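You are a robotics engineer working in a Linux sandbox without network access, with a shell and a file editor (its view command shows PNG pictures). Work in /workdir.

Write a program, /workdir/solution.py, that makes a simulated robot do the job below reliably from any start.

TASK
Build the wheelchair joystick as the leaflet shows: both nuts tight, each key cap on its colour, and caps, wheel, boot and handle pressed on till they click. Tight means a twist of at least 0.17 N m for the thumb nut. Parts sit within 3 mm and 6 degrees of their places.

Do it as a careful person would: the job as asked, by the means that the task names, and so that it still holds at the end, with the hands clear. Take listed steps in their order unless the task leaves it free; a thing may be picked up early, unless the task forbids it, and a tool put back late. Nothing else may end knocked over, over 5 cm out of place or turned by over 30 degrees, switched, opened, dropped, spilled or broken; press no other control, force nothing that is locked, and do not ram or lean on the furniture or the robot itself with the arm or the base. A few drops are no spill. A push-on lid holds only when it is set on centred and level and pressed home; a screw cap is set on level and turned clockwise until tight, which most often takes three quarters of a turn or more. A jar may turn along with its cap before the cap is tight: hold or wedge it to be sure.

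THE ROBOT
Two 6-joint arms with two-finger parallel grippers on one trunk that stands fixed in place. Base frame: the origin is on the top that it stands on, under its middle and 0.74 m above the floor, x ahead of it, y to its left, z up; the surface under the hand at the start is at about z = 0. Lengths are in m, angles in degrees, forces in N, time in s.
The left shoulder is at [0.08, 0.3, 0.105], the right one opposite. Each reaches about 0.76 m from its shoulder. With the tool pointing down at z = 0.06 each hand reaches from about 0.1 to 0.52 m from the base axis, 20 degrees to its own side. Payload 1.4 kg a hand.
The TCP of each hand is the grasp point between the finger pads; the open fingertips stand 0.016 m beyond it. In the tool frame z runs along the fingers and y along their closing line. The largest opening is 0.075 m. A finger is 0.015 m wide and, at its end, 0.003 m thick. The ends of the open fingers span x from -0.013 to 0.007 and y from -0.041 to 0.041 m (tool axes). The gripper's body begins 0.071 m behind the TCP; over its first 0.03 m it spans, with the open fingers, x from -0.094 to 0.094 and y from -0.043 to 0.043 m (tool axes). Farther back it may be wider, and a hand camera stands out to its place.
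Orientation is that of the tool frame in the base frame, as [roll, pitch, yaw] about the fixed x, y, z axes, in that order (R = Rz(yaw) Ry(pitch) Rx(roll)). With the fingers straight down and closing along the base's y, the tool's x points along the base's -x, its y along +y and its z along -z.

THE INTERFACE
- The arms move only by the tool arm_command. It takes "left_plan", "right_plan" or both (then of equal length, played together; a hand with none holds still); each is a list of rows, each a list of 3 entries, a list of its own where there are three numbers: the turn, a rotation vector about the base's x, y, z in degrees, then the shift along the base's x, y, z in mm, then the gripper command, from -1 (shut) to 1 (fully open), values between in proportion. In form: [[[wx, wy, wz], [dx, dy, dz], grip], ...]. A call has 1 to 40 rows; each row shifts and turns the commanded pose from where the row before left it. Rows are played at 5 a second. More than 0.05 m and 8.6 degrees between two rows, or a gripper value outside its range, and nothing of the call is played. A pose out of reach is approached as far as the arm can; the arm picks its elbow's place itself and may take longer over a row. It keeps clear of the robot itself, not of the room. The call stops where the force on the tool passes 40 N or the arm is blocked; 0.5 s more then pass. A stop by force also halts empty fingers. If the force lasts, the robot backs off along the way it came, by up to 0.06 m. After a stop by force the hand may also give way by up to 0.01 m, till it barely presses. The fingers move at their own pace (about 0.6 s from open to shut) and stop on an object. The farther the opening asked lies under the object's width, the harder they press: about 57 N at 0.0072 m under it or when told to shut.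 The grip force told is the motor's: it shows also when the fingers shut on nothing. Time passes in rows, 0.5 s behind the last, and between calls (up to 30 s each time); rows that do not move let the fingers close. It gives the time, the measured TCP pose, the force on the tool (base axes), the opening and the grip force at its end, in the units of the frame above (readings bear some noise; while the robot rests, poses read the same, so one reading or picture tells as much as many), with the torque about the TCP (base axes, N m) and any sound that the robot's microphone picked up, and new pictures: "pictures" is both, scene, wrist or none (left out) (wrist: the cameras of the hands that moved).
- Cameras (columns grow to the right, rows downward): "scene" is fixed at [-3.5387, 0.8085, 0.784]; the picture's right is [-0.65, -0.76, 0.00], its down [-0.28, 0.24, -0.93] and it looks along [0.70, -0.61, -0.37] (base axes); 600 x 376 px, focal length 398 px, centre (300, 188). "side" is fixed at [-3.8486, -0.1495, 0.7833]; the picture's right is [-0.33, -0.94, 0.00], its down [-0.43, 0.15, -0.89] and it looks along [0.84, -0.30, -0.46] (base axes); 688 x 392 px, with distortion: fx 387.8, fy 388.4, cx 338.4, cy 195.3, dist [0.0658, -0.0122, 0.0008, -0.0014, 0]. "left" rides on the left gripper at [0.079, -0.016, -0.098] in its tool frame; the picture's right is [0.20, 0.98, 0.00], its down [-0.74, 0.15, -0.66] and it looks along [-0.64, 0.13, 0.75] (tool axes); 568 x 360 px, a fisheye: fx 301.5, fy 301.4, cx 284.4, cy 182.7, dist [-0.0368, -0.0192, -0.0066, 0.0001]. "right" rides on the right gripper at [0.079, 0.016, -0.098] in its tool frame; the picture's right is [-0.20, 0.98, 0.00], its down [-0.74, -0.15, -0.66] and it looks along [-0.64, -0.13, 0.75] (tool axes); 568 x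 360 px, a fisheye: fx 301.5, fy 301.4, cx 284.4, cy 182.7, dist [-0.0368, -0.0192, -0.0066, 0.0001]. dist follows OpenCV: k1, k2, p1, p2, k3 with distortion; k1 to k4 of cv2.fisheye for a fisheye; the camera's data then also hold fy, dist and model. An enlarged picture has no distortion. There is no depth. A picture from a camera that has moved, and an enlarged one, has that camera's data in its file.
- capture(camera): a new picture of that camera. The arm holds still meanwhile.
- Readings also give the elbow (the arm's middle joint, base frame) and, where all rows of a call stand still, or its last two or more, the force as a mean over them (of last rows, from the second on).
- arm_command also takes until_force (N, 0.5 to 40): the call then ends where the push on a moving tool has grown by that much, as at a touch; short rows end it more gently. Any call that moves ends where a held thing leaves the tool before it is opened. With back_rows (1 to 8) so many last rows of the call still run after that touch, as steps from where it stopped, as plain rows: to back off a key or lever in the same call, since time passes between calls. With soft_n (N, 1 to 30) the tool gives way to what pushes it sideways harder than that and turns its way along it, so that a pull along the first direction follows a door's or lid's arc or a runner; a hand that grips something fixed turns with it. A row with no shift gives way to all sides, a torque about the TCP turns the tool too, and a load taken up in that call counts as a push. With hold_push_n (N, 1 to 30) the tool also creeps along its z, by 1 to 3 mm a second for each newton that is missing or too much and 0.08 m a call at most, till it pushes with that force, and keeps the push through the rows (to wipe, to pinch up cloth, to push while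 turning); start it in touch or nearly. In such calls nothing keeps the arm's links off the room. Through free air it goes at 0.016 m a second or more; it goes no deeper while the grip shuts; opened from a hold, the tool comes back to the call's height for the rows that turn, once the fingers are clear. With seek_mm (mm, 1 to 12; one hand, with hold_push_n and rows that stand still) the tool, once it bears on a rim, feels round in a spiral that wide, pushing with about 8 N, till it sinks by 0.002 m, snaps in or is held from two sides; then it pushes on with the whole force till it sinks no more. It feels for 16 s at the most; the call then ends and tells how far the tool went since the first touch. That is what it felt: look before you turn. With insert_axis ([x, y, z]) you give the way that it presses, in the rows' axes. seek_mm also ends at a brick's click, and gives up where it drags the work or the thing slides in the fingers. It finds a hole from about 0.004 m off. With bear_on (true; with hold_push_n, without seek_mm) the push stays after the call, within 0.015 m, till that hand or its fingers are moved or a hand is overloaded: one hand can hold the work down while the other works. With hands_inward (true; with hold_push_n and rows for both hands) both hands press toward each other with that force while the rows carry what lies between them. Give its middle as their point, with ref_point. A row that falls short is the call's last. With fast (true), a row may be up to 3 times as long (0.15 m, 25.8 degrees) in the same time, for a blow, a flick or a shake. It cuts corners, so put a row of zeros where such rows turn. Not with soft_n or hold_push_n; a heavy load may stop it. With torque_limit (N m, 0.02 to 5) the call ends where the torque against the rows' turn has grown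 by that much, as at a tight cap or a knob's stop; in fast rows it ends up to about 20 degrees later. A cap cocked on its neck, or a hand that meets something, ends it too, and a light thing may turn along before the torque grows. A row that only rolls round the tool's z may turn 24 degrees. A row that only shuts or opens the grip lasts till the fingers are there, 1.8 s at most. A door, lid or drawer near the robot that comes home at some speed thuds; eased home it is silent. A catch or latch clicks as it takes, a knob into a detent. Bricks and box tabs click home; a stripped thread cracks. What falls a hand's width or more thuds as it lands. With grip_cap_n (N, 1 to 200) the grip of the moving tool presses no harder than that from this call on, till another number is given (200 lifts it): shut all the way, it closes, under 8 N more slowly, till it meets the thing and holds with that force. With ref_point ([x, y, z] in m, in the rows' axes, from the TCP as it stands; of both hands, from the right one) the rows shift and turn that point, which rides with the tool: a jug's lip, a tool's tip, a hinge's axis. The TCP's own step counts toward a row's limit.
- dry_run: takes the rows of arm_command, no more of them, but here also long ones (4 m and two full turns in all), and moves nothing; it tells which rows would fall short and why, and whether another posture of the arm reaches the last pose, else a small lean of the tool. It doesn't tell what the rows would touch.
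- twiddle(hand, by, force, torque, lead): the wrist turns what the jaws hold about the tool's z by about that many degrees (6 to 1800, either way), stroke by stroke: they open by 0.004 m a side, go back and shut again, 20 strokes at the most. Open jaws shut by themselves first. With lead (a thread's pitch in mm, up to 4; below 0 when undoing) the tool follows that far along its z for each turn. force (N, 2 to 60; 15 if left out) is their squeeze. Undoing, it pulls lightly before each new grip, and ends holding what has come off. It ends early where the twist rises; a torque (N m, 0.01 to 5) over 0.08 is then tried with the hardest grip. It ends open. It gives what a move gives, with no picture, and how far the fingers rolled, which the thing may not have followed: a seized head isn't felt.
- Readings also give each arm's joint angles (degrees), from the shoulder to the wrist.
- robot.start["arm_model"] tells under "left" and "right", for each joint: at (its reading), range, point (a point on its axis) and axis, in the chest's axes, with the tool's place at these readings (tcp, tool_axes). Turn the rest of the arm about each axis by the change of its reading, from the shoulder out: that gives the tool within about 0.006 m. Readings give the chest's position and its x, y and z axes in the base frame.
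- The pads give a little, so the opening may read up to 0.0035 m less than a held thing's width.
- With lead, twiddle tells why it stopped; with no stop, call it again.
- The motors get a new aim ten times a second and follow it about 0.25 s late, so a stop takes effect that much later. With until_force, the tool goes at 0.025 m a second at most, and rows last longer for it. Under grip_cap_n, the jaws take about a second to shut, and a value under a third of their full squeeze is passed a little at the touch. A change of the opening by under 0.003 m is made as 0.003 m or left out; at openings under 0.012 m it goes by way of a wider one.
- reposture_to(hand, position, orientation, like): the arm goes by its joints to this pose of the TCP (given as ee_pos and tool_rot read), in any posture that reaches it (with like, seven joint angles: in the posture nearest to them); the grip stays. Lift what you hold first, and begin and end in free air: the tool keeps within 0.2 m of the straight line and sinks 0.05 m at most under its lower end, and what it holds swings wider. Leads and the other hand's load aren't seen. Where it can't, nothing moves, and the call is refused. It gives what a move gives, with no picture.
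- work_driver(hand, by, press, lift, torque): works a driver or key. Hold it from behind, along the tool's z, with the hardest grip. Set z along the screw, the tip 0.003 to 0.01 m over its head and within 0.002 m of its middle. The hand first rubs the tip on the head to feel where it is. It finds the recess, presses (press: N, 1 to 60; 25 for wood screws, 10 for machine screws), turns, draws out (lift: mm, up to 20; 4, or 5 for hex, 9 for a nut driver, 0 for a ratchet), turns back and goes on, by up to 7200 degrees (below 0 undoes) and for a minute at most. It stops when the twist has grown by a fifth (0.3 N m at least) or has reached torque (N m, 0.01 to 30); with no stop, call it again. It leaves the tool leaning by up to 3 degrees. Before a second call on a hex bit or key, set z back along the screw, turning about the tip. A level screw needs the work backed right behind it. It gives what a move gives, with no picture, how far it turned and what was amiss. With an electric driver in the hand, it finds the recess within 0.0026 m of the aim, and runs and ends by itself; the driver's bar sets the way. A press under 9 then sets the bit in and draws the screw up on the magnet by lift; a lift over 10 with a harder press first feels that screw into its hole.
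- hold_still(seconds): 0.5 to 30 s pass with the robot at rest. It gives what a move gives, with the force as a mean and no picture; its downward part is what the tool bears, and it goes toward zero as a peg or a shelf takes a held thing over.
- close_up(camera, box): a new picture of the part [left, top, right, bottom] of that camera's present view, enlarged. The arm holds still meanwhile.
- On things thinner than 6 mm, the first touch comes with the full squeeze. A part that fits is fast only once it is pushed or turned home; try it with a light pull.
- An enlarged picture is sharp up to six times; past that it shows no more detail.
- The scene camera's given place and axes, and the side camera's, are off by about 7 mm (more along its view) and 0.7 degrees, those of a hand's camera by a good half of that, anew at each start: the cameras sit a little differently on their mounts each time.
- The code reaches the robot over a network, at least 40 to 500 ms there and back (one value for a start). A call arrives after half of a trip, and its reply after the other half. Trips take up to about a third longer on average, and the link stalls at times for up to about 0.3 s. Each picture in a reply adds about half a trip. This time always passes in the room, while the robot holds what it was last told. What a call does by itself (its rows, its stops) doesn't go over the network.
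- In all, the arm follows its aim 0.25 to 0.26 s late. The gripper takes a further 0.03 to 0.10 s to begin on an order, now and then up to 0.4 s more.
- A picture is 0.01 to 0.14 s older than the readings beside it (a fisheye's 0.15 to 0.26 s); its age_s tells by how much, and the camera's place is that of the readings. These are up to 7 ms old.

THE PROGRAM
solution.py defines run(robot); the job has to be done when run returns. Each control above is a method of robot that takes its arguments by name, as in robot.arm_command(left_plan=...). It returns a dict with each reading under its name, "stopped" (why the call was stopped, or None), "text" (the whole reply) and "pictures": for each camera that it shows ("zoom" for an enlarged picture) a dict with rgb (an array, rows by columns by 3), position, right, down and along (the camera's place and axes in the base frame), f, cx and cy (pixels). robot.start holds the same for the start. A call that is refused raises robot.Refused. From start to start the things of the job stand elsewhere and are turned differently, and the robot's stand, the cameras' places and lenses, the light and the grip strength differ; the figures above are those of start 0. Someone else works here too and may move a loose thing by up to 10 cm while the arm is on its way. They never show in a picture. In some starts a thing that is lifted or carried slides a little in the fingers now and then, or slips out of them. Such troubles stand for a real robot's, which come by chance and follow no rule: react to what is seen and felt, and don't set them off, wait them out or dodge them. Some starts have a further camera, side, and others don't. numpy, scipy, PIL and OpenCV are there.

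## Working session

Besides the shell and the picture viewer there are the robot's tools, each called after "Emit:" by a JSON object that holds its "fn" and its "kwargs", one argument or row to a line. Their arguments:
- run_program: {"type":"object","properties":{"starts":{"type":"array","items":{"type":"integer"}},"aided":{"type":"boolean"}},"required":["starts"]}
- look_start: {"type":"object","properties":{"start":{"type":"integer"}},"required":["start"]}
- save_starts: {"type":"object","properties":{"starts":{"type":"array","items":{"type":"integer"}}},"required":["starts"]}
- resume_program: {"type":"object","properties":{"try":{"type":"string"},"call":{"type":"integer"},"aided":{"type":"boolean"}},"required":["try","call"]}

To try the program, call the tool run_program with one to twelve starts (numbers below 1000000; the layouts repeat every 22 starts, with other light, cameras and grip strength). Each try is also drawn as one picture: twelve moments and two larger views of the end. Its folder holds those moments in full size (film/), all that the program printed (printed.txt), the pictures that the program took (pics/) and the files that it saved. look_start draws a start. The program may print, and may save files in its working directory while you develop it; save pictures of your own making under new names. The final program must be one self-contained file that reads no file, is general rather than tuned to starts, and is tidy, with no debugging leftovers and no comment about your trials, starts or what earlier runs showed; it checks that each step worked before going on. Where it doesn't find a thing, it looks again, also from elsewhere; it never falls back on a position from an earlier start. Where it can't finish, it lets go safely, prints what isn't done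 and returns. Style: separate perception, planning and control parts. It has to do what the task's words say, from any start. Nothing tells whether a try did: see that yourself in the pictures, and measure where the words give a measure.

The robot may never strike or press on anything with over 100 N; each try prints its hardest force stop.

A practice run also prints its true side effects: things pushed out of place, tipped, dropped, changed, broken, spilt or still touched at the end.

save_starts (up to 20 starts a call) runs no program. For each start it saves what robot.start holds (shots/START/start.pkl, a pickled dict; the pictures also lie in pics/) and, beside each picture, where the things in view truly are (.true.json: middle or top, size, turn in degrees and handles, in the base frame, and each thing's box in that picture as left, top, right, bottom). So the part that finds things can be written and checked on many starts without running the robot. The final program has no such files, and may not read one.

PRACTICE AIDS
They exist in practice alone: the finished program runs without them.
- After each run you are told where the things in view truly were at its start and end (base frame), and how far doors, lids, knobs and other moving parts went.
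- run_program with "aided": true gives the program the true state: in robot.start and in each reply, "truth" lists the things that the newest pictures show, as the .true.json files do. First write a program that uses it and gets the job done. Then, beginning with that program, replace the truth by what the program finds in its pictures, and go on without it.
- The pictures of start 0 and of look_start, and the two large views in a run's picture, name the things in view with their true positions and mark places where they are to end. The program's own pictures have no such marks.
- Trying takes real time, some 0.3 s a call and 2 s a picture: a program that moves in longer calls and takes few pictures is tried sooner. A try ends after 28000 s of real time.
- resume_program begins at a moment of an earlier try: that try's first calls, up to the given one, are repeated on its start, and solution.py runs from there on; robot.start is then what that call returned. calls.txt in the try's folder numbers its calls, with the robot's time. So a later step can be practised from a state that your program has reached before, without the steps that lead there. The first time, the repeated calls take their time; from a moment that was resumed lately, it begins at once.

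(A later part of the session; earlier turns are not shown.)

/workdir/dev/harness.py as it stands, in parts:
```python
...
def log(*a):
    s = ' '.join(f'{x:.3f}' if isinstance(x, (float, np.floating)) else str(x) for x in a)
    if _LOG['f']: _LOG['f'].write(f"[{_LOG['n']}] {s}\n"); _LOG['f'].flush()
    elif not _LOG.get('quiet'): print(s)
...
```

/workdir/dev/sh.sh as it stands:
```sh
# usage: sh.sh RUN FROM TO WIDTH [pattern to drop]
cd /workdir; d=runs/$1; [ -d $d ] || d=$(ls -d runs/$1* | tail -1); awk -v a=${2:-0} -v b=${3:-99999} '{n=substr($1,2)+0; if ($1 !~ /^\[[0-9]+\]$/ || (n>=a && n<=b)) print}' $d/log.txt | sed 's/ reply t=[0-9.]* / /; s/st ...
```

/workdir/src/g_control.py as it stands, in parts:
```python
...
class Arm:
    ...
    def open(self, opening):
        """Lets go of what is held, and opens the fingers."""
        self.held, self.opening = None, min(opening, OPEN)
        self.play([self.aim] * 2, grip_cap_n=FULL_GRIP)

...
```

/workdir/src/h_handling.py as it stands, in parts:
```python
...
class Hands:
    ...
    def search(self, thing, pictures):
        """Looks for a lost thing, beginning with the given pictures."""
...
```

View /tmp/a.png

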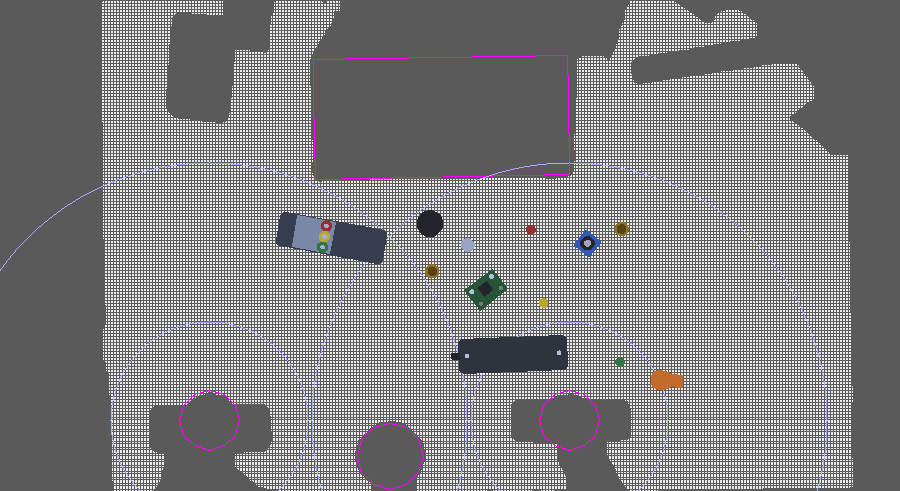

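```bash
cd /workdir; sh dev/sh.sh 034_start0 505 600 210 "candidate|miss|dry" | tail -95
```

```text
[567] TRUTH key cap [279. -426. 6.] yaw 45.000 tilt 0 moved [1. 1. 0.]
[567] TRUTH circuit board [263. -473. 18.] yaw -63.000 tilt 0 moved [2. 2. 0.]
[567] TRUTH joystick cover [276. -500. 44.] yaw -64.000 tilt 0 moved [2. 2. 1.]
[567] TRUTH thumb nut [243. -431. 51.] yaw -24.000 tilt 0 moved [3. 3. 1.]
[567] right z=63.0 lag=[-6.46 -6.74 -0.3 26.44 -25.52 30.92] F=[-2. -0.5 9.6] Tz=[-0.37 -0.35 0.04] w=20 gf=57.0 
[568] TRUTH joystick cover [276. -501. 44.] yaw -64.000 tilt 0 moved [0. -1. 0.]
[568] TRUTH thumb nut [242. -432. 50.] yaw -23.000 tilt 0 moved [-1. -1. -1.]
[568] right z=65.7 lag=[0.55 1.04 0.35 0.65 1.45 -0. ] F=[-1.5 0.9 -0.7] Tz=[-0.04 -0.16 0.03] w=20 gf=56.8 
[568] stroke -0.119 -99.598 height 1.545 None
[569] right z=66.4 lag=[0.11 0.78 0.07 2.45 -0.25 0.8 ] F=[-0.7 0.9 -0.2] Tz=[0.01 0. 0.03] w=32 gf=0.0 
[570] right z=66.5 lag=[0.78 -0.33 -0.12 3.42 -1.86 0.89] F=[0.6 -1. 1.2] Tz=[0.01 0.02 0. ] w=32 gf=0.2 
[571] look cover [0.03 -0.04 -0.72 1.22 1.13 -0.31] 0.952 0.936 502.451 z 33.743
[571] seated thumb nut [-0. 0.01 -0. 1.13 -0.01 1.27] 1.000 0.999
[572] right z=65.5 lag=[0.7 -0.26 0.24 3.95 -2.12 1.57] F=[1.4 -1.5 0.5] Tz=[0. -0.02 0.01] w=32 gf=0.1 
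[573] right z=65.6 lag=[0.86 -0.14 0.13 3.05 -1.72 1.57] F=[-0.9 0.4 -0.2] Tz=[-0.01 -0.04 0.01] w=21 gf=57.1 
[574] TRUTH joystick case [277. -501. 28.] yaw -64.000 tilt 0 moved [1. 0. 0.]
[574] TRUTH thumb nut [243. -432. 51.] yaw -24.000 tilt 0 moved [1. 0. 1.]
[574] right z=63.7 lag=[-8.28 -2.68 0.3 11. -28.69 31.05] F=[-1.6 -0.3 10. ] Tz=[-0.49 -0.11 0.03] w=21 gf=57.6 
[575] TRUTH joystick case [277. -500. 28.] yaw -64.000 tilt 0 moved [0. 1. 0.]
[575] TRUTH stick unit [290. -527. 47.] yaw 26.000 tilt 0 moved [0. 1. 0.]
[575] TRUTH circuit board [263. -472. 18.] yaw -63.000 tilt 0 moved [0. 1. 0.]
[575] TRUTH key cap [280. -426. 6.] yaw 45.000 tilt 0 moved [1. 0. 0.]
[575] TRUTH thumb nut [243. -431. 50.] yaw -24.000 tilt 0 moved [0. 1. -1.]
[575] TRUTH thumb nut [310. -569. 52.] yaw -136.000 tilt 0 moved [0. 1. -1.]
[575] TRUTH joystick cover [276. -500. 43.] yaw -64.000 tilt 0 moved [0. 1. -1.]
[575] right z=62.6 lag=[-6.77 -7.01 -0.46 27.31 -27.04 31.26] F=[-0.6 -3. 11.3] Tz=[-0.04 -0.01 0.04] w=20 gf=56.7 
[576] TRUTH joystick cover [276. -500. 44.] yaw -64.000 tilt 0 moved [0. 0. 1.]
[576] right z=65.2 lag=[0.28 0.94 0.38 1.39 0.9 0.06] F=[-0.2 -0.5 0.8] Tz=[0.06 -0.06 0.07] w=20 gf=56.9 
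[576] stroke 97.704 -99.573 height 1.267 None
[577] right z=65.5 lag=[0.21 0.81 0.28 2.09 0.5 0.36] F=[0. 0.3 -0.9] Tz=[-0.02 0.01 0.03] w=32 gf=0.0 
[578] right z=65.4 lag=[0.96 -0.02 -0.09 3.21 -1.91 0.21] F=[1.2 -1.6 0.5] Tz=[-0.02 -0.01 -0.02] w=32 gf=0.0 
[579] look cover [-0.03 0.05 -0.33 0.49 0.72 -0.2 ] 0.971 0.965 530.703 z 33.542
[579] seated thumb nut [0.03 -0.04 -0. 1.19 0.02 0.71] 1.000 1.000
[580] right z=65.5 lag=[0.78 -0.09 0.17 3.99 -2.14 1.59] F=[0.1 -1.3 -0.2] Tz=[0.01 0.02 0. ] w=32 gf=0.0 
[581] TRUTH circuit board [264. -472. 18.] yaw -63.000 tilt 0 moved [1. 0. 0.]
[581] TRUTH thumb nut [310. -570. 52.] yaw -136.000 tilt 0 moved [0. -1. 0.]
[581] right z=65.5 lag=[0.89 0.11 0.07 3.59 -1.84 1.59] F=[0.2 1. -0.2] Tz=[0.1 0.05 -0.02] w=20 gf=57.2 
[582] TRUTH circuit board [264. -472. 19.] yaw -64.000 tilt 1 moved [0. 0. 1.]
[582] TRUTH joystick cover [277. -500. 44.] yaw -64.000 tilt 1 moved [1. 0. 0.]
[582] TRUTH thumb nut [311. -570. 52.] yaw -136.000 tilt 1 moved [1. 0. 0.]
[582] TRUTH stick unit [291. -527. 48.] yaw 26.000 tilt 1 moved [1. 0. 1.]
[582] TRUTH thumb nut [244. -431. 52.] yaw -24.000 tilt 1 moved [1. 0. 2.]
[582] right z=63.4 lag=[-7.95 -2.62 0.39 11.07 -28.42 30.87] F=[-1.2 -0.3 10. ] Tz=[-0.41 -0.27 0.02] w=20 gf=57.2 
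[583] TRUTH thumb nut [311. -568. 52.] yaw 30.000 tilt 0 moved [0. 2. 0.]
[583] TRUTH stick unit [291. -525. 47.] yaw 24.000 tilt 0 moved [0. 2. -1.]
[583] TRUTH joystick cover [278. -498. 43.] yaw -65.000 tilt 0 moved [1. 2. -1.]
[583] TRUTH joystick case [279. -498. 28.] yaw -65.000 tilt 0 moved [2. 2. 0.]
[583] TRUTH circuit board [266. -470. 18.] yaw -65.000 tilt 0 moved [2. 2. -1.]
[583] TRUTH key cap [284. -424. 6.] yaw 44.000 tilt 0 moved [4. 2. 0.]
[583] TRUTH thumb nut [247. -428. 50.] yaw -25.000 tilt 0 moved [3. 3. -2.]
[583] right z=62.4 lag=[-6.58 -7.06 -0.76 26.73 -26.17 31.06] F=[-0.3 -2.8 11.8] Tz=[0.01 0. 0.02] w=20 gf=57.1 
[584] TRUTH joystick cover [278. -498. 44.] yaw -65.000 tilt 0 moved [0. 0. 1.]
[584] right z=64.9 lag=[0.57 0.82 0.19 0.72 1.62 -0.23] F=[-0.2 1.1 -0.2] Tz=[-0.16 -0.15 0.05] w=20 gf=57.3 
[584] stroke 97.039 -99.773 height 0.711 None
[585] right z=64.9 lag=[0.57 0.82 0.19 0.62 1.32 -0.23] F=[-1.9 0.7 -1.4] Tz=[0.01 0.01 0.01] w=32 gf=0.1 
[586] right z=66.7 lag=[0.56 -0.03 -0.24 3.47 -2.08 1.68] F=[0.2 -1.6 0.5] Tz=[0.01 -0.01 -0.02] w=32 gf=0.1 
[587] look cover [-0.01 0.05 -1.27 2.11 1.82 -0.01] 0.961 0.945 513.902 z 33.530
[587] seated thumb nut [0.04 -0.09 -0. 1.18 -0.03 0.16] 0.977 0.949
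[588] right z=62.7 lag=[0.87 -0.06 0.27 4.21 -2.2 0.77] F=[0.1 -1.5 -0.6] Tz=[0.02 -0.01 0.01] w=32 gf=0.1 
[589] TRUTH joystick case [279. -499. 28.] yaw -65.000 tilt 0 moved [0. -1. 0.]
[589] TRUTH thumb nut [311. -569. 52.] yaw 30.000 tilt 0 moved [0. -1. 0.]
[589] TRUTH thumb nut [247. -429. 50.] yaw -25.000 tilt 0 moved [0. -1. 0.]
[589] TRUTH stick unit [292. -526. 47.] yaw 24.000 tilt 0 moved [1. -1. 0.]
[589] right z=63.1 lag=[0.84 -0.2 0.28 3.81 -1.9 1.17] F=[1.2 -1.3 0. ] Tz=[0.15 0.11 -0.02] w=21 gf=56.8 
[590] TRUTH joystick case [280. -499. 28.] yaw -66.000 tilt 1 moved [1. 0. 0.]
[590] TRUTH stick unit [292. -526. 48.] yaw 24.000 tilt 1 moved [0. 0. 1.]
[590] TRUTH joystick cover [279. -498. 44.] yaw -66.000 tilt 1 moved [1. 0. 0.]
[590] TRUTH circuit board [267. -470. 19.] yaw -65.000 tilt 1 moved [1. 0. 1.]
[590] TRUTH thumb nut [248. -429. 52.] yaw -25.000 tilt 1 moved [1. 0. 2.]
[590] right z=60.9 lag=[-8.02 -2.68 0.3 11.92 -28.4 30.52] F=[-0.8 -0.5 9. ] Tz=[-0.46 -0.17 0. ] w=21 gf=56.9 
[591] TRUTH thumb nut [312. -564. 51.] yaw -168.000 tilt 0 moved [1. 5. -1.]
[591] TRUTH stick unit [298. -519. 47.] yaw 17.000 tilt 0 moved [6. 7. -1.]
[591] TRUTH joystick cover [288. -490. 44.] yaw -73.000 tilt 0 moved [9. 8. 0.]
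[591] TRUTH joystick case [289. -490. 28.] yaw -73.000 tilt 0 moved [9. 9. 0.]
[591] TRUTH circuit board [280. -461. 18.] yaw -72.000 tilt 0 moved [13. 9. -1.]
[591] TRUTH key cap [303. -417. 6.] yaw 43.000 tilt 0 moved [19. 7. 0.]
[591] TRUTH thumb nut [266. -417. 51.] yaw -32.000 tilt 0 moved [18. 12. -1.]
[591] right z=59.8 lag=[-6.28 -6.98 0.2 26.82 -24.26 30.63] F=[-0.1 -0.7 10.1] Tz=[-0.44 -0.22 0.05] w=21 gf=57.2 
[592] TRUTH thumb nut [312. -565. 51.] yaw -168.000 tilt 0 moved [0. -1. 0.]
[592] TRUTH stick unit [297. -520. 47.] yaw 18.000 tilt 0 moved [-1. -1. 0.]
[592] TRUTH joystick cover [287. -491. 44.] yaw -72.000 tilt 0 moved [-1. -1. 0.]
[592] TRUTH joystick case [288. -492. 28.] yaw -72.000 tilt 0 moved [-1. -2. 0.]
[592] TRUTH circuit board [278. -462. 18.] yaw -71.000 tilt 0 moved [-2. -1. 0.]
[592] TRUTH thumb nut [264. -418. 51.] yaw -31.000 tilt 0 moved [-2. -1. 0.]
[592] right z=62.2 lag=[0.83 1.12 0.78 0.73 3.3 -0.57] F=[-1.1 1.2 0.2] Tz=[-0.18 -0.14 0.06] w=21 gf=56.8 
[592] stroke 98.283 -99.167 height 0.159 None
[593] TRUTH joystick cover [287. -492. 44.] yaw -71.000 tilt 0 moved [0. -1. 0.]
[593] TRUTH joystick case [287. -492. 28.] yaw -71.000 tilt 0 moved [-1. 0. 0.]
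[593] TRUTH thumb nut [263. -419. 50.] yaw -31.000 tilt 0 moved [-1. -1. -1.]
[593] right z=62.6 lag=[0.16 0.6 0.71 2.73 0.2 0.03] F=[1.4 -0.4 -0.6] Tz=[-0.01 -0.01 0.05] w=33 gf=0.1 
[594] right z=64.5 lag=[1.09 -0.02 -0.39 3.47 -1.28 1.75] F=[1.4 0.1 0.4] Tz=[-0.03 0.02 -0.03] w=33 gf=0.2 
[595] look cover [0. -0.09 0.77 -0.16 1.44 0.54] 0.107 0.068 55.186 z 34.069
[595] SETBACK the cover is not where it was
[596] right z=123.8 lag=[0.84 -0.19 -0.19 3.98 -1.65 1.12] F=[-1.2 0.2 0. ] Tz=[0. 0. -0.02] w=33 gf=0.2 
[598] right z=137.4 lag=[-0.65 0.1 0.4 4.33 -1.8 2.52] F=[0.5 0.1 1.4] Tz=[-0.01 0.02 0.01] w=74 gf=0.0 
```

```bash
cd /workdir; sh dev/sh.sh 034_start1 465 500 170 "candidate|miss|dry|TRUTH (stick|circuit|joystick case)" | head -60; echo; sh dev/sh.sh 034_start1 579 625 170 "candidate|miss|dry|TRUTH (stick|circuit|joystick case)|right z" | head -50
```

```text
[465] look thumb nut [-0.01 -0. -0.3 -0.79 0.6 0.04] 0.968 0.948 89.482 z 0.016
[466] right z=41.3 lag=[0.94 -0.26 -0.08 2.92 -3.24 0.69] F=[0. -1.7 -0.6] Tz=[-0.02 0.03 0.01] w=43 gf=0.1 
[467] right z=26.1 lag=[0.86 -0.3 0.12 2.45 -2.08 -0.27] F=[-0.3 -1.1 0. ] Tz=[0.01 0.01 0.01] w=43 gf=0.0 
[468] right z=17.4 lag=[0.45 -0.1 0.22 1.5 -3.17 -3.03] F=[0.1 2. 0.5] Tz=[0.01 -0.04 0.03] w=43 gf=0.0 
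[469] right z=23.6 lag=[1.08 -0.46 0.21 2.51 -1.52 0.69] F=[-0.5 -1.2 -0.2] Tz=[-0.01 -0.02 0.01] w=43 gf=0.1 
[470] right z=16.5 lag=[0.57 -0.15 0.23 1.79 -1.98 -2.9 ] F=[0.6 2.2 -0.9] Tz=[-0.02 -0.01 -0.01] w=43 gf=0.1 
[471] right z=19.7 lag=[0.67 -0.19 0.23 1.41 -2.42 -3.19] F=[-0.4 -1.2 -0.3] Tz=[0. -0.01 -0.03] w=43 gf=0.0 
[472] right z=23.1 lag=[0.91 -0.39 0.12 2.41 -1.32 0.21] F=[-0.4 1. 0.6] Tz=[-0.02 0. 0.05] w=20 gf=55.9 
[473] in hand thumb nut firm [0.02 -0.04 0. 3.18 0.42 0.02] 0.469 slid [0.02 -0.04 0. 3.18 0.42 0.02] 0.469
[474] TRUTH thumb nut [264. 94. 35.] yaw 130.000 tilt 0 moved [0. 1. 28.]
[474] right z=51.0 lag=[0.92 -0.39 0.12 2.43 -1.25 0.14] F=[-0.9 -2.7 -1. ] Tz=[0. 0. 0.02] w=20 gf=55.9 
[476] TRUTH thumb nut [262. -389. 133.] yaw 33.000 tilt 4 moved [-2. -483. 98.]
[476] right z=149.5 lag=[-0.37 -0.72 0.41 2.21 -1.55 -0.21] F=[0.1 -0.4 -0.4] Tz=[-0.06 -0.01 0. ] w=20 gf=56.7 
[477] TRUTH thumb nut [349. -529. 64.] yaw 15.000 tilt 0 moved [87. -140. -69.]
[477] right z=81.7 lag=[-0.62 -0.37 0.4 1.39 -1.66 -2.29] F=[0.7 -0.5 1.2] Tz=[-0.01 -0.02 -0.01] w=20 gf=56.1 
[478] TRUTH thumb nut [348. -529. 64.] yaw 15.000 tilt 0 moved [-1. 0. 0.]
[478] in hand thumb nut firm [-0.01 0.08 -0. 0. 0.01 0.79] 0.556 slid [-0.01 0.08 -0. 0. 0.01 0.79] 0.556
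[479] look cover [-0.31 -0.25 0.12 -0.09 -0.06 -0.08] 0.985 0.975 129.479 z 34.316
[480] spigot [-0.17 0.05 -0. ] 0.989 0.974 29.389
[481] TRUTH thumb nut [331. -543. 68.] yaw 15.000 tilt 0 moved [-17. -14. 4.]
[481] right z=84.9 lag=[-0.48 -0.19 0.19 1.49 -1.5 -1.75] F=[-1.3 1.7 -0.8] Tz=[-0.03 0.01 0.01] w=20 gf=56.2 
[482] TRUTH thumb nut [331. -544. 63.] yaw 15.000 tilt 0 moved [0. -1. -5.]
[482] right z=80.7 lag=[-0.35 -0.3 -0.02 1.74 -1.87 -1.3 ] F=[1. -1. 0.1] Tz=[-0.04 0.01 0. ] w=20 gf=55.5 
[483] in hand thumb nut firm [0. 0.05 0. -0. 0.02 0.28] 0.790 slid [0. 0.05 0. -0.01 -0. 0.31] 0.790
[483] look cover [0.04 0.12 -0.15 -0.07 -0.04 0.24] 1.000 1.000 150.729 z 34.553
[484] TRUTH thumb nut [330. -543. 62.] yaw 15.000 tilt 0 moved [-1. 1. -1.]
[484] right z=79.0 lag=[-0.33 -0.5 0.31 1.51 -0.93 -1.95] F=[-1.7 1.5 -0.2] Tz=[0. 0. 0.] w=20 gf=55.9 
[485] TRUTH thumb nut [330. -544. 63.] yaw 15.000 tilt 0 moved [0. -1. 1.]
[485] right z=80.2 lag=[-0.49 -0.64 0.34 1.54 -1.17 -1.44] F=[0. 1. -1.3] Tz=[-0.01 -0.01 -0.02] w=20 gf=56.0 
[486] TRUTH joystick cover [274. -488. 43.] yaw -44.000 tilt 0 moved [0. 0. -1.]
[486] TRUTH thumb nut [331. -545. 62.] yaw 15.000 tilt 1 moved [1. -1. -1.]
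[486] right z=78.3 lag=[-0.86 -0.99 0.24 2.77 -2.14 6.23] F=[2.4 -2.1 4.7] Tz=[0.01 0.04 -0.04] w=20 gf=56.2 
[486] sunk to 12.551 of 5.000
[487] right z=77.6 lag=[-1.72 -1.91 0.22 3.2 -1.46 15.18] F=[-0.3 0.6 7.1] Tz=[0.04 -0.01 -0.01] w=20 gf=55.7 
[488] TRUTH joystick cover [274. -488. 44.] yaw -44.000 tilt 0 moved [0. 0. 1.]
[488] right z=78.2 lag=[-1.15 -1.27 0.24 2.37 -1.64 6.23] F=[-0.1 0. 3.7] Tz=[0.04 0.02 -0.03] w=20 gf=56.2 
[488] felt 4 12.473
[489] TRUTH thumb nut [330. -544. 64.] yaw 14.000 tilt 0 moved [-1. 1. 2.]
[489] right z=81.4 lag=[-0.79 -0.79 0.24 1.81 -0.81 0.92] F=[-1.2 1.2 -1.1] Tz=[0. -0.05 0. ] w=20 gf=56.1 
[490] TRUTH thumb nut [330. -544. 61.] yaw 14.000 tilt 1 moved [0. 0. -3.]
[490] right z=78.6 lag=[-0.49 -0.57 0.17 1.22 -1.25 -0.21] F=[-0.2 0.9 -0.9] Tz=[-0.01 -0.03 -0.03] w=20 gf=55.7 
[491] TRUTH thumb nut [330. -544. 62.] yaw 14.000 tilt 1 moved [0. 0. 1.]
[491] right z=78.9 lag=[-0.51 -0.58 0.1 0.98 -1.1 -0.97] F=[-1.2 0.9 -0.6] Tz=[-0.04 0.04 -0.05] w=20 gf=56.2 
[492] TRUTH thumb nut [330. -544. 61.] yaw 14.000 tilt 1 moved [0. 0. -1.]
[492] TRUTH joystick cover [274. -488. 43.] yaw -44.000 tilt 0 moved [0. 0. -1.]
[492] right z=78.2 lag=[-0.51 -0.59 0.1 1.6 -1.6 6.58] F=[1.8 -2.8 4.7] Tz=[0.04 0.04 0. ] w=20 gf=55.9 
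[492] sunk to 12.535 of 5.000
[493] right z=77.6 lag=[-1.31 -1.6 0.08 1.5 -1.08 15.66] F=[1. -0.8 8.2] Tz=[0.06 0.02 -0.01] w=20 gf=56.1 
[494] right z=78.2 lag=[-1.01 -0.93 0.2 1.2 -1.5 6.68] F=[1.1 -1. 4.1] Tz=[0.02 0.07 0. ] w=20 gf=55.9 
[494] felt 4 12.522
[495] TRUTH joystick cover [274. -488. 44.] yaw -44.000 tilt 0 moved [0. 0. 1.]
[495] TRUTH thumb nut [330. -544. 63.] yaw 14.000 tilt 1 moved [0. 0. 2.]
[495] right z=79.9 lag=[-0.8 -0.73 0.2 1.04 -1.17 -0.64] F=[-2. 1.1 -0.8] Tz=[-0.02 0. 0.02] w=20 gf=55.7 
[496] right z=80.3 lag=[-0.7 -0.58 0.22 2.07 -0.55 -0.1 ] F=[-0.3 0.8 -0.1] Tz=[-0.05 -0.02 0.01] w=20 gf=56.1 
[497] TRUTH thumb nut [330. -545. 63.] yaw 14.000 tilt 1 moved [0. -1. 0.]
[497] right z=80.3 lag=[-0.77 -0.66 0.36 2.46 -0.6 0.47] F=[-0.1 0.5 0. ] Tz=[0. -0.01 -0.04] w=20 gf=55.8 
[498] TRUTH joystick cover [274. -488. 43.] yaw -44.000 tilt 0 moved [0. 0. -1.]
[498] TRUTH thumb nut [330. -545. 61.] yaw 14.000 tilt 0 moved [0. 0. -2.]
[498] right z=78.3 lag=[-1.13 -1.02 0.36 2.49 -1.57 8.14] F=[0.9 -1.4 5.8] Tz=[0. 0.05 0. ] w=20 gf=55.7 
[498] sunk to 12.541 of 5.000

[579] TRUTH thumb nut [329. -542. 67.] yaw 11.000 tilt 0 moved [-1. 2. 5.]
[579] SETBACK the thumb nut does not go into its seat
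[580] TRUTH thumb nut [323. -537. 125.] yaw 11.000 tilt 0 moved [-6. 5. 58.]
[582] TRUTH thumb nut [342. -417. 115.] yaw -48.000 tilt 8 moved [19. 120. -10.]
[583] TRUTH thumb nut [223. -438. 50.] yaw -45.000 tilt 0 moved [4. -4. 0.]
[585] TRUTH thumb nut [209. -400. 202.] yaw 23.000 tilt 30 moved [-133. 17. 87.]
[588] TRUTH thumb nut [218. -393. 123.] yaw -13.000 tilt 7 moved [9. 7. -79.]
[591] TRUTH thumb nut [200. -547. 116.] yaw 72.000 tilt 8 moved [-18. -154. -7.]
[594] TRUTH thumb nut [182. -426. 203.] yaw 4.000 tilt 30 moved [-18. 121. 87.]
[597] TRUTH thumb nut [177. -435. 122.] yaw 37.000 tilt 7 moved [-5. -9. -81.]
[598] review red cap [-0.02 0.01 3.88 1.62 0.13 -0.96] 1.000 0.999
[598] PUT thumb nut [172.48 -578.06 0. ] -8.000
[600] TRUTH thumb nut [196. -574. 29.] yaw 49.000 tilt 2 moved [19. -139. -93.]
[601] in hand thumb nut firm [0.02 0.06 0. -0.01 0.29 -0.48] 0.502 slid [0.02 0.06 0. -0.01 0.29 -0.48] 0.502
[602] TRUTH thumb nut [194. -574. 10.] yaw 48.000 tilt 1 moved [-2. 0. -19.]
[603] TRUTH thumb nut [194. -573. 7.] yaw 48.000 tilt 1 moved [0. 1. -3.]
[603] down 3.016
[606] look thumb nut [-0. -0.01 1.66 2.49 -0.92 0.21] 0.955 0.921 88.388 z 0.208
[606] STEP thumb nut
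[607] TAKE thumb nut [175.77 -579.01 0.21] right 0 0 43.500
[610] look thumb nut [0.01 -0. 0.33 -0.23 0.04 -0. ] 0.959 0.925 89.697 z 0.205
[615] in hand thumb nut firm [-0.01 -0.02 -0. -2.42 -0.33 -0.04] 0.610 slid [-0.01 -0.02 -0. -2.42 -0.33 -0.04] 0.610
[616] TRUTH thumb nut [194. -573. 31.] yaw 48.000 tilt 0 moved [0. 0. 24.]
[618] TRUTH thumb nut [347. -526. 72.] yaw 9.000 tilt 1 moved [153. 47. 41.]
[619] in hand thumb nut firm [0. -0.01 -0. -0. -0.06 -0.17] 0.425 slid [0. -0.01 -0. -0. -0.07 -0.16] 0.426
[620] look cover [0.06 -0.06 0.01 5.13 -3.46 -0.35] 0.948 0.921 194.332 z 34.199
[621] spigot [-0.18 0.16 -0. ] 0.977 0.949 29.417
[622] TRUTH thumb nut [334. -542. 71.] yaw 9.000 tilt 0 moved [-13. -16. -1.]
[623] TRUTH thumb nut [333. -543. 71.] yaw 9.000 tilt 0 moved [-1. -1. 0.]
[624] TRUTH thumb nut [334. -544. 69.] yaw 9.000 tilt 0 moved [1. -1. -2.]
[625] in hand thumb nut firm [-0. -0.06 0. 0. -0.14 0.36] 1.000 slid [-0. -0.06 0. 0. -0.14 0.36] 1.000
[625] look cover [-0.04 0.1 -0.31 -0.68 -0.64 0.31] 1.000 1.000 175.914 z 34.513
```

```bash
cd /workdir; sh dev/sh.sh 034_start5 497 514 170 "candidate|dry|TRUTH (stick|circuit|joystick case)" | tail -42; echo; sh dev/sh.sh 034_start14 452 463 170 "candidate|dry|TRUTH (stick|circuit|joystick case)" | tail -30
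```

```text
[497] in hand rubber boot firm [-0.01 -0.02 -0. -0.01 -0.11 -0.68] 0.215 slid [-0.01 -0.02 -0. -0.01 -0.11 -0.68] 0.215
[498] TRUTH rubber boot [235. -45. 21.] yaw -58.000 tilt 1 moved [-4. -1. -17.]
[498] right z=26.7 lag=[0.7 -0.34 -0.06 2.58 1.15 -0.61] F=[0. -0.2 0.4] Tz=[0.02 -0.02 -0.02] w=33 gf=8.9 
[498] miss [0.9 -0.35 0.05] 1.068
[499] TRUTH rubber boot [234. -45. 13.] yaw -58.000 tilt 1 moved [-1. 0. -8.]
[499] right z=19.0 lag=[0.81 -0.38 -0.16 3.27 0.79 1.18] F=[0.8 0.1 1.4] Tz=[0.01 -0.04 -0.01] w=33 gf=8.6 
[499] down -0.732
[500] right z=17.8 lag=[0.66 -0.22 -0.16 2.67 0.49 -0.02] F=[-0.1 -0.3 0.6] Tz=[-0.06 -0.01 0. ] w=64 gf=0.0 
[501] right z=51.3 lag=[-0.01 0.02 -0.06 2.02 -1.42 -5.21] F=[0.7 -0.2 -1. ] Tz=[0.02 0. 0.02] w=64 gf=0.0 
[502] look rubber boot [-0.08 0.05 0.17 -0.6 -0.68 0.04] 0.990 0.988 162.300 z 0.038
[505] TAKE thumb nut [133.9 -315.46 -0.16] right 345 -42 43.500
[507] right z=42.7 lag=[-0.47 -0.66 0.49 1.92 -0.8 -2.11] F=[0.5 -0.2 -0.9] Tz=[0.01 0. 0. ] w=44 gf=0.2 
[508] look thumb nut [-0.01 0.01 -2.1 0.45 -0.56 0.18] 0.778 0.650 65.825 z 0.018
[509] right z=37.3 lag=[-0.3 -0.48 0.37 1.73 -0.98 -1.77] F=[0.3 0.2 0.5] Tz=[-0.03 0.01 -0.01] w=44 gf=0.0 
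[510] right z=26.7 lag=[-0.06 -0.46 0.17 1.67 -0.67 -2.03] F=[0.2 0.1 -0.3] Tz=[0.02 0.01 0.02] w=44 gf=0.1 
[511] right z=23.8 lag=[0.07 -0.73 0.08 3.45 -0.62 1.88] F=[1.8 -1.3 2.9] Tz=[-0.02 -0.42 -0.1 ] w=44 gf=0.0 
[511] miss [-1.67 -0.06 -3.87] 1.672
[512] right z=23.4 lag=[0.07 -0.74 -0.01 5.15 -0.62 5.32] F=[1.9 -2.6 7.9] Tz=[-0.08 -0.88 -0.17] w=43 gf=0.1 
[512] miss [-1.58 0.03 -3.47] 1.580
[513] right z=23.2 lag=[0.14 -0.78 -0.17 6.66 -1.01 8.57] F=[5.9 -1.7 11.3] Tz=[-0.28 -1.2 0. ] w=44 gf=0.0 
[513] miss [-1.38 0.38 -3.27] 1.432
[513] SETBACK something keeps the fingers from the thumb nut
[514] TRUTH speed wheel [243. -339. 8.] yaw -26.000 tilt 0 moved [-1. 0. 0.]
[514] right z=71.2 lag=[-0.08 -0.47 -0.31 2.54 0.59 -3.38] F=[0.6 -0.2 -0.7] Tz=[0.02 -0.04 -0.03] w=44 gf=0.0 

[452] right z=72.8 lag=[-0.5 -0.88 0.08 2.58 -1.33 10.11] F=[0.9 0. 7. ] Tz=[0.02 0.08 -0.02] w=20 gf=59.8 
[453] right z=73.2 lag=[-0.24 -0.24 0.2 1.66 -0.42 5.24] F=[-0.5 0.2 2.7] Tz=[-0.01 0.01 0.02] w=20 gf=60.0 
[453] felt 4 7.958
[454] right z=72.3 lag=[-0.98 -1.49 0.15 3.7 -2.18 16.01] F=[0.5 0.4 11.5] Tz=[0.03 0.13 0.03] w=20 gf=60.1 
[455] right z=73.3 lag=[-0.15 -0.27 0.31 1.66 -0.32 5.34] F=[-0.1 0.3 1.5] Tz=[0. 0.05 0. ] w=20 gf=60.3 
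[455] felt 9 8.052
[456] TRUTH thumb nut [254. -406. 66.] yaw 169.000 tilt 1 moved [-1. -1. 9.]
[456] right z=82.1 lag=[0.13 0.15 0.22 0.85 -0.74 1.85] F=[-0.1 0.5 -1.1] Tz=[-0.01 0.03 -0.01] w=20 gf=60.2 
[457] TRUTH thumb nut [250. -404. 65.] yaw 169.000 tilt 1 moved [-4. 2. -1.]
[457] right z=80.8 lag=[0.18 0.09 0.33 1.01 -1.14 3.45] F=[0.5 -1.1 -0.4] Tz=[0.05 0.01 0.01] w=20 gf=59.8 
[457] miss [-0.13 0.33 -1.59] 0.383
[458] TRUTH thumb nut [251. -405. 61.] yaw 169.000 tilt 0 moved [1. -1. -4.]
[458] right z=77.0 lag=[-0.24 -0.4 0.32 2.46 -1.66 10.46] F=[0.6 -0.4 8. ] Tz=[0.05 0.11 0.01] w=20 gf=59.7 
[458] sunk to 11.818 of 5.000
[459] TRUTH thumb nut [251. -404. 61.] yaw 169.000 tilt 0 moved [0. 1. 0.]
[459] right z=76.7 lag=[-0.77 -1.11 0.19 3.36 -2.8 15.22] F=[0.2 -0.4 11.3] Tz=[0.08 0.06 0.03] w=20 gf=60.1 
[460] right z=77.1 lag=[-0.6 -0.47 0.29 2.36 -1.46 10.56] F=[0.2 -0.6 6.6] Tz=[0.02 0.04 -0.01] w=20 gf=60.1 
[460] felt 4 11.880
[461] TRUTH thumb nut [250. -404. 67.] yaw 169.000 tilt 0 moved [-1. 0. 6.]
[461] right z=82.7 lag=[-0.32 -0.05 0.2 1.03 -1.27 2.55] F=[-0.8 1.6 -0.4] Tz=[0. 0.03 0.01] w=20 gf=59.6 
[462] TRUTH thumb nut [251. -404. 72.] yaw 169.000 tilt 0 moved [1. 0. 5.]
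[462] right z=87.9 lag=[-0.32 -0.05 0.3 1.9 -1.49 1.75] F=[0. 0.8 0.1] Tz=[0. 0. 0.01] w=20 gf=59.7 
[462] SETBACK the thumb nut does not go into its seat
[463] TRUTH thumb nut [250. -404. 131.] yaw 169.000 tilt 0 moved [-1. 0. 59.]
[463] right z=146.9 lag=[-0.33 -0.05 0.3 1.08 -0.79 0.74] F=[-0.5 0. -1.4] Tz=[-0.05 0. -0.01] w=20 gf=59.7 
```

```bash
cd /workdir; cat dev/st_hand.py; cat dev/harness.py | head -120
```

```text
import re,sys,glob,collections,numpy as np
np.set_printoptions(precision=2,suppress=True,linewidth=200)
res=collections.defaultdict(list); big=[]
for d in sorted(glob.glob('/workdir/runs/'+sys.argv[1]+'_*'),key=lambda d:int(d.split('start')[1])):
    k=0; lean=0
    for l in open(d+'/log.txt'):
        if m:=re.search(r'TAKE .* (right|left) (\d+) (-?\d+)',l): k=0; lean=int(m[3])
        elif m:=re.search(r'\[(\d+)\]\s+in hand (.*) firm \[(.*?)\] (\S+) slid \[(.*?)\] (\S+)',l):
            name='cap' if 'cap' in m[2] else m[2]
            f=np.array(m[3].split()+[m[4]],float); s=np.array(m[5].split()+[m[6]],float)
            if lean==0: res[name,min(k,2)].append(f)
            if k and (abs(f[5])>2 or abs(f[1])>2.5 or f[6]<0.6 or s[6]>f[6]+0.15): big.append(f"{d.split('start')[1]} [{m[1]}] {m[2]} lean {lean} k{k} {f} {s if s[6]>f[6]+0.1 else ''}")
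            k+=1
for k in sorted(res): a=np.array(res[k]); print(k,len(a),np.median(a,0),1.48*np.median(abs(a-np.median(a,0)),0))
print('\n'.join(big))
# ---- development harness (not in the final file)
import os, pickle, time, traceback, glob, json
cv2.setNumThreads(1)
np.set_printoptions(precision=2, suppress=True, linewidth=250)
U = np.repeat([DEG, MM], 3)
_LOG = {'f': None, 'n': 0}
def log(*a):
    s = ' '.join(f'{x:.3f}' if isinstance(x, (float, np.floating)) else str(x) for x in a)
    if _LOG['f']: _LOG['f'].write(f"[{_LOG['n']}] {s}\n"); _LOG['f'].flush()
    elif not _LOG.get('quiet'): print(s)
def note(arm):
    r = arm.reply
    extra = {k: v for k, v in r.items() if not k.startswith(('left_', 'right_', 'chest', 'left j', 'right j')) and k not in ('head pan, tilt', 'text', 'pictures', 'truth', 'clock', 'stopped', 'arm_model')}
    return f"t={r['clock']} z={arm.tool[2,3]/MM:.1f} lag={step_between(arm.aim, arm.told)/U} F={arm.read('force')} Tz={arm.read('wrist_torque')} w={arm.width/MM:.0f} gf={arm.read('grasp_force')} stop={r['stopped']} {extra or ''}"
class Recorder:
    def __init__(s, robot, first=0):
        s.robot, s.start, s.Refused = robot, robot.start, robot.Refused
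        s.f = open('calls.pkl', 'wb'); _LOG['f'] = open('log.txt', 'w'); _LOG['n'] = first; s.truth = {}
        pickle.dump(('start', {}, robot.start), s.f); s.last = robot.start
    def watch(s, r):
        used = set()
        gap = lambda t: min([np.linalg.norm(e[0] - np.array(t['centre']) / MM) for e in s.truth.get(t['name'], [])], default=0)
        for t in sorted(r.get('truth', []), key=gap) if isinstance(r, dict) else []:
            if 'ball' in t['name']: continue
            c = np.array(t['centre']) / MM; same = s.truth.setdefault(t['name'], [])
            many = 3 if 'cap' in t['name'] else 2 if 'nut' in t['name'] else 1
            near = min((e for e in same if id(e) not in used), key=lambda e: np.linalg.norm(e[0] - c), default=None)
            if near is None or (len(same) < many and np.linalg.norm(near[0] - c) > 10): same.append([c, t['yaw'], t['tilt']]); used.add(id(same[-1])); continue
            used.add(id(near))
            if np.linalg.norm(near[0] - c) > 0.7 or abs(near[2] - t['tilt']) > 1.5 or abs(wrap(near[1] - t['yaw'])) > 1.5:
                log('      TRUTH', t['name'], c, 'yaw', t['yaw'], 'tilt', t['tilt'], 'moved', c - near[0]); near[:] = c, t['yaw'], t['tilt']
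    def __getattr__(s, name):
        def call(**k):
            _LOG['n'] += 1
            r = getattr(s.robot, name)(**k); s.last = r
            pickle.dump((name, k, r), s.f); s.f.flush()
            s.watch(r)
            return r
        return call
class Replay:
    class Refused(Exception): pass
    def __init__(s, folder):
        s.f = open(folder + '/calls.pkl', 'rb'); s.start = pickle.load(s.f)[2]
    def __getattr__(s, name):
        def call(**k):
            n, _, r = pickle.load(s.f); _LOG['n'] += 1; s.last = r
            if n != name: raise EOFError(f'replay diverged at {_LOG["n"]}: {n} vs {name}')
            return r
        return call
def calls(folder):
    f = open(folder + '/calls.pkl', 'rb')
    while True:
        try: yield pickle.load(f)
        except EOFError: return
ALLKINDS = lambda: {v.name: v for v in list(globals().values()) + list(CAPS.values()) + [k for v in globals().values() if isinstance(v, dict) for l in v.values() if isinstance(l, (list, tuple)) for k in l] if isinstance(v, Kind)}
class _P(pickle.Pickler):
    def persistent_id(s, o):
        if isinstance(o, Kind): return ('kind', o.name)
        if isinstance(o, (Recorder, Replay)): return ('robot', 0)
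        if isinstance(o, type) and globals().get(o.__name__) is o: return ('class', o.__name__)
        if isinstance(o, dict) and 'pictures' in o and o['pictures']: return ('reply', {k: v for k, v in o.items() if k != 'pictures'})
def dump_state(job, name=None):
    name = name or f"state_{_LOG['n']}.pkl"
    with open(name, 'wb') as f: _P(f).dump(job)
    log('STATE', name)
def load_state(path, robot):
    class L(pickle.Unpickler):
        def persistent_load(s, i): return {'kind': lambda: ALLKINDS()[i[1]], 'robot': lambda: robot, 'class': lambda: globals()[i[1]], 'reply': lambda: i[1]}[i[0]]()
    return L(open(path, 'rb')).load()
def resume(robot, path):
    job = load_state('/workdir/runs/' + path, Recorder(robot, int(path.split('_')[-1][:-4])))
    for a in job.arms: a.pushed = np.zeros(3)
    for t in job.world.things: t.__dict__.setdefault('fast', False)
    return job
def truth(job, *names):
    r = job.right.robot.last
    return [(t['name'], t['centre'], t['yaw'], t['tilt'], t['foot_top_z']) for t in r.get('truth', []) if not names or any(n in t['name'] for n in names)]
def overlay(pic,scene,gain=1.6,up=1,all_=False):
    im=(255*(pic.rgb/255.)**(1/gain)).astype('uint8'); im=cv2.resize(im,None,fx=up,fy=up,interpolation=cv2.INTER_CUBIC)
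    for k,(pieces,fr) in enumerate(scene):
        if all_:
            for pc in pieces:
                a,b=pc.outline(apply(inverse(fr),pic.camera[:3,3]))
                for p,q in zip(a,b):
                    uv=(pic.pixels(apply(fr,np.linspace(p,q,6)))+.5)*up-.5; cv2.polylines(im,[np.int32(np.clip(uv,-3e3,3e3)*16)],False,(255,0,255),1,cv2.LINE_AA,4)
        else:
            P=visible_outline(pic,pieces,fr,scene[:k]+scene[k+1:])[0]
            if len(P):
                for u in (pic.pixels(P)+.5)*up-.5: cv2.circle(im,tuple(np.int32(u*16)),12,[(255,0,255),(0,255,255),(255,255,0),(0,255,0)][k%4],-1,cv2.LINE_AA,4)
    return im

def show(pic,pieces,fit):
    if _LOG['f']:
        _LOG['k']=_LOG.get('k',0)+1
        cv2.imwrite(f"ov_{_LOG['n']}_{_LOG['k']}.jpg",overlay(pic,[(pieces,fit.pose)]+[r for r in pic.riders if r[0] is not pieces])[...,::-1])
```

```bash
cd /workdir; cat > dev/st_dz.py <<'E'
import re,sys,glob,numpy as np
np.set_printoptions(precision=2,suppress=True,linewidth=200)
rows=[]
for d in sorted(glob.glob('/workdir/runs/'+sys.argv[1]+'_*'),key=lambda d:int(d.split('start')[1])):
    zs=[];take=None
    for l in open(d+'/log.txt'):
        if m:=re.search(r'TAKE .* (right|left) (\d+) (-?\d+)',l): take=int(m[3])
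        elif m:=re.search(r'reply t=\S+ z=(\S+) lag=\[(.*?)\]',l): zs.append((float(m[1]),float(m[2].split()[5])))
        elif take is not None and (m:=re.search(r'\[(\d+)\]\s+in hand (.*) firm \[(.*?)\] (\S+) slid',l)):
            f=np.array(m[3].split()+[m[4]],float); rows.append((zs[-1][0]-zs[-2][0],zs[-2][1],f[3],f[5],f[6],d.split('start')[1],m[1],m[2],take)); take=None
rows.sort()
print(len(rows),'n |dz|>0.7:',sum(abs(r[0])>0.7 for r in rows))
for r in rows:
    if abs(r[0])>0.9 or abs(r[2])>1.5: print('dz %.1f lag %.1f x %.2f z %.2f sup %.2f'%r[:5],*r[5:])
a=np.array([r[:5] for r in rows if abs(r[0])<0.5 and r[8]==0 and 'boot' not in r[7]]); print(a.mean(0),a.std(0))
E
python3 dev/st_dz.py 034
```

```text
186 n |dz|>0.7: 70
dz -2.5 lag 2.0 x -1.66 z -0.01 sup 0.53 10 629 red cap 0
dz -2.4 lag -0.2 x -2.66 z -0.01 sup 0.32 5 877 rubber boot 0
dz -2.1 lag 0.3 x -1.20 z -0.01 sup 0.30 18 770 rubber boot 0
dz -2.0 lag 2.5 x -0.56 z -0.03 sup 0.79 18 483 thumb nut 0
dz -1.9 lag 0.5 x -0.43 z -0.00 sup 0.65 18 671 yellow cap 0
dz -1.9 lag 3.5 x -0.78 z -0.06 sup 0.51 12 155 circuit board 0
dz -1.9 lag -0.8 x -0.89 z -0.03 sup 0.54 1 922 lying handle 0
dz -1.8 lag 0.9 x -2.42 z -0.04 sup 0.61 1 615 thumb nut 0
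dz -1.7 lag 1.4 x -1.51 z -0.08 sup 0.91 8 595 stick unit 0
dz -1.7 lag 3.0 x -1.16 z -0.06 sup 0.81 2 239 stick unit 0
dz -1.7 lag -1.7 x -1.17 z -0.01 sup 0.34 12 1064 rubber boot 0
dz -1.6 lag 0.6 x 2.15 z 1.09 sup 0.56 5 929 lying handle -27
dz -1.6 lag 2.6 x -0.04 z -0.23 sup 0.88 5 265 cover 0
dz -1.6 lag -0.7 x -2.46 z -0.03 sup 0.29 0 847 lying handle 0
dz -1.6 lag -0.1 x 0.44 z -0.01 sup 0.52 5 468 lying handle 0
dz -1.5 lag -0.6 x -2.61 z -0.04 sup 0.64 14 863 speed wheel 0
dz -1.5 lag -0.4 x 1.16 z 0.74 sup 0.60 0 865 lying handle -33
dz -1.5 lag 1.7 x -0.56 z -0.42 sup 0.97 10 247 cover 0
dz -1.5 lag 2.3 x -0.59 z -0.10 sup 0.72 5 180 circuit board 0
dz -1.5 lag 4.8 x -2.25 z -0.02 sup 0.26 12 1043 rubber boot 0
dz -1.4 lag 0.6 x -0.68 z -0.06 sup 0.85 1 219 stick unit 0
dz -1.4 lag -0.2 x -0.29 z -0.03 sup 0.60 5 911 lying handle 0
dz -1.4 lag 2.2 x -1.09 z -0.18 sup 0.81 2 511 cover 0
dz -1.4 lag 0.5 x -1.05 z -0.01 sup 0.54 1 958 handle 0
dz -1.3 lag -1.3 x -1.07 z -0.01 sup 0.59 12 899 green cap 0
dz -1.3 lag -0.3 x -1.62 z -0.00 sup 0.22 1 882 rubber boot 0
dz -1.2 lag -3.6 x -3.16 z -0.02 sup 0.44 2 949 red cap 0
dz -1.2 lag 0.6 x -1.29 z -0.01 sup 0.92 9 662 speed wheel 0
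dz -1.2 lag 2.5 x -1.35 z -0.24 sup 0.88 1 268 cover 0
dz -1.2 lag 2.9 x -0.84 z -0.51 sup 0.99 14 312 cover 0
dz -1.1 lag -0.4 x 3.01 z 1.94 sup 0.59 18 825 lying handle -33
dz -1.1 lag 0.1 x -0.53 z -0.02 sup 0.70 12 757 thumb nut 0
dz -1.1 lag 2.5 x -1.70 z -0.15 sup 0.84 18 256 cover 0
dz -1.1 lag -0.8 x -0.74 z -0.00 sup 0.30 9 691 rubber boot 0
dz -1.1 lag -0.7 x 2.59 z 1.67 sup 0.62 9 797 lying handle -33
dz -1.1 lag 1.9 x 1.26 z 0.77 sup 0.69 10 747 lying handle -33
dz -1.0 lag -2.7 x 0.45 z 0.22 sup 0.59 11 775 lying handle -27
dz -1.0 lag -0.9 x 0.21 z -0.00 sup 0.73 11 674 speed wheel 0
dz -1.0 lag -0.2 x 0.40 z -0.00 sup 0.79 14 801 yellow cap 0
dz -1.0 lag 0.9 x -0.89 z -0.03 sup 0.92 10 276 thumb nut 0
dz -1.0 lag 2.6 x 0.81 z -0.09 sup 0.76 14 148 case 0
dz -1.0 lag 3.9 x -1.82 z -0.02 sup 0.65 12 933 yellow cap 0
dz -0.9 lag 1.8 x -2.94 z 2.26 sup 0.63 1 169 circuit board 40
dz -0.9 lag 2.1 x -0.79 z -0.12 sup 0.85 12 175 circuit board 0
dz -0.9 lag 9.3 x 0.87 z 0.76 sup 0.86 5 572 thumb nut -42
dz -0.9 lag -1.6 x -1.55 z -0.01 sup 0.34 11 708 rubber boot 0
dz -0.9 lag -0.5 x -1.98 z -0.07 sup 0.85 9 779 lying handle 0
dz -0.8 lag -2.4 x -1.54 z -0.03 sup 0.55 2 1384 red cap 0
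dz -0.8 lag -1.2 x -2.00 z -0.01 sup 0.70 9 629 red cap 0
dz -0.7 lag 1.2 x -1.73 z -0.04 sup 0.81 11 217 stick unit 0
dz -0.7 lag 3.4 x -1.56 z -0.04 sup 0.86 12 736 thumb nut 0
dz -0.6 lag -0.2 x -2.59 z -0.05 sup 0.78 9 872 lying handle 0
dz -0.6 lag 1.9 x -1.83 z -0.03 sup 0.91 11 282 thumb nut 0
dz -0.6 lag -1.7 x -1.58 z -0.04 sup 0.75 11 793 handle 0
dz -0.4 lag 1.4 x -1.77 z 1.26 sup 0.90 5 207 stick unit 40
dz -0.4 lag -0.2 x 2.75 z 1.76 sup 0.64 9 741 lying handle -33
dz -0.3 lag 3.5 x -1.69 z -0.01 sup 0.85 18 199 stick unit 0
dz -0.3 lag -0.5 x -1.52 z 0.88 sup 0.94 10 415 thumb nut 32
dz -0.1 lag -0.8 x -2.02 z -0.03 sup 0.81 11 427 thumb nut 0
dz -0.1 lag -2.8 x -1.51 z -0.02 sup 0.55 2 1241 red cap 0
dz 0.0 lag -2.2 x 1.92 z 1.24 sup 0.67 9 891 lying handle -33
dz 0.9 lag -0.5 x 0.72 z 0.06 sup 0.85 5 228 stick unit 0
dz 1.1 lag 2.3 x -0.74 z -0.56 sup 0.92 12 207 stick unit -36
dz 1.4 lag -4.9 x 0.92 z 0.02 sup 0.77 2 865 yellow cap 0
dz 1.5 lag -5.1 x 0.53 z 0.00 sup 0.81 0 739 red cap 0
dz 1.6 lag -3.1 x 1.34 z -0.00 sup 0.77 11 582 green cap 0
dz 2.2 lag -2.6 x 2.21 z 0.03 sup 0.65 18 737 speed wheel 0
dz 2.3 lag -3.3 x 1.67 z 0.04 sup 0.70 9 416 thumb nut 0
dz 3.4 lag -3.2 x 3.18 z 0.02 sup 0.47 1 473 thumb nut 0
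[-0.12  0.31 -0.1  -0.02  0.83] [0.17 1.84 0.64 0.05 0.12]
```

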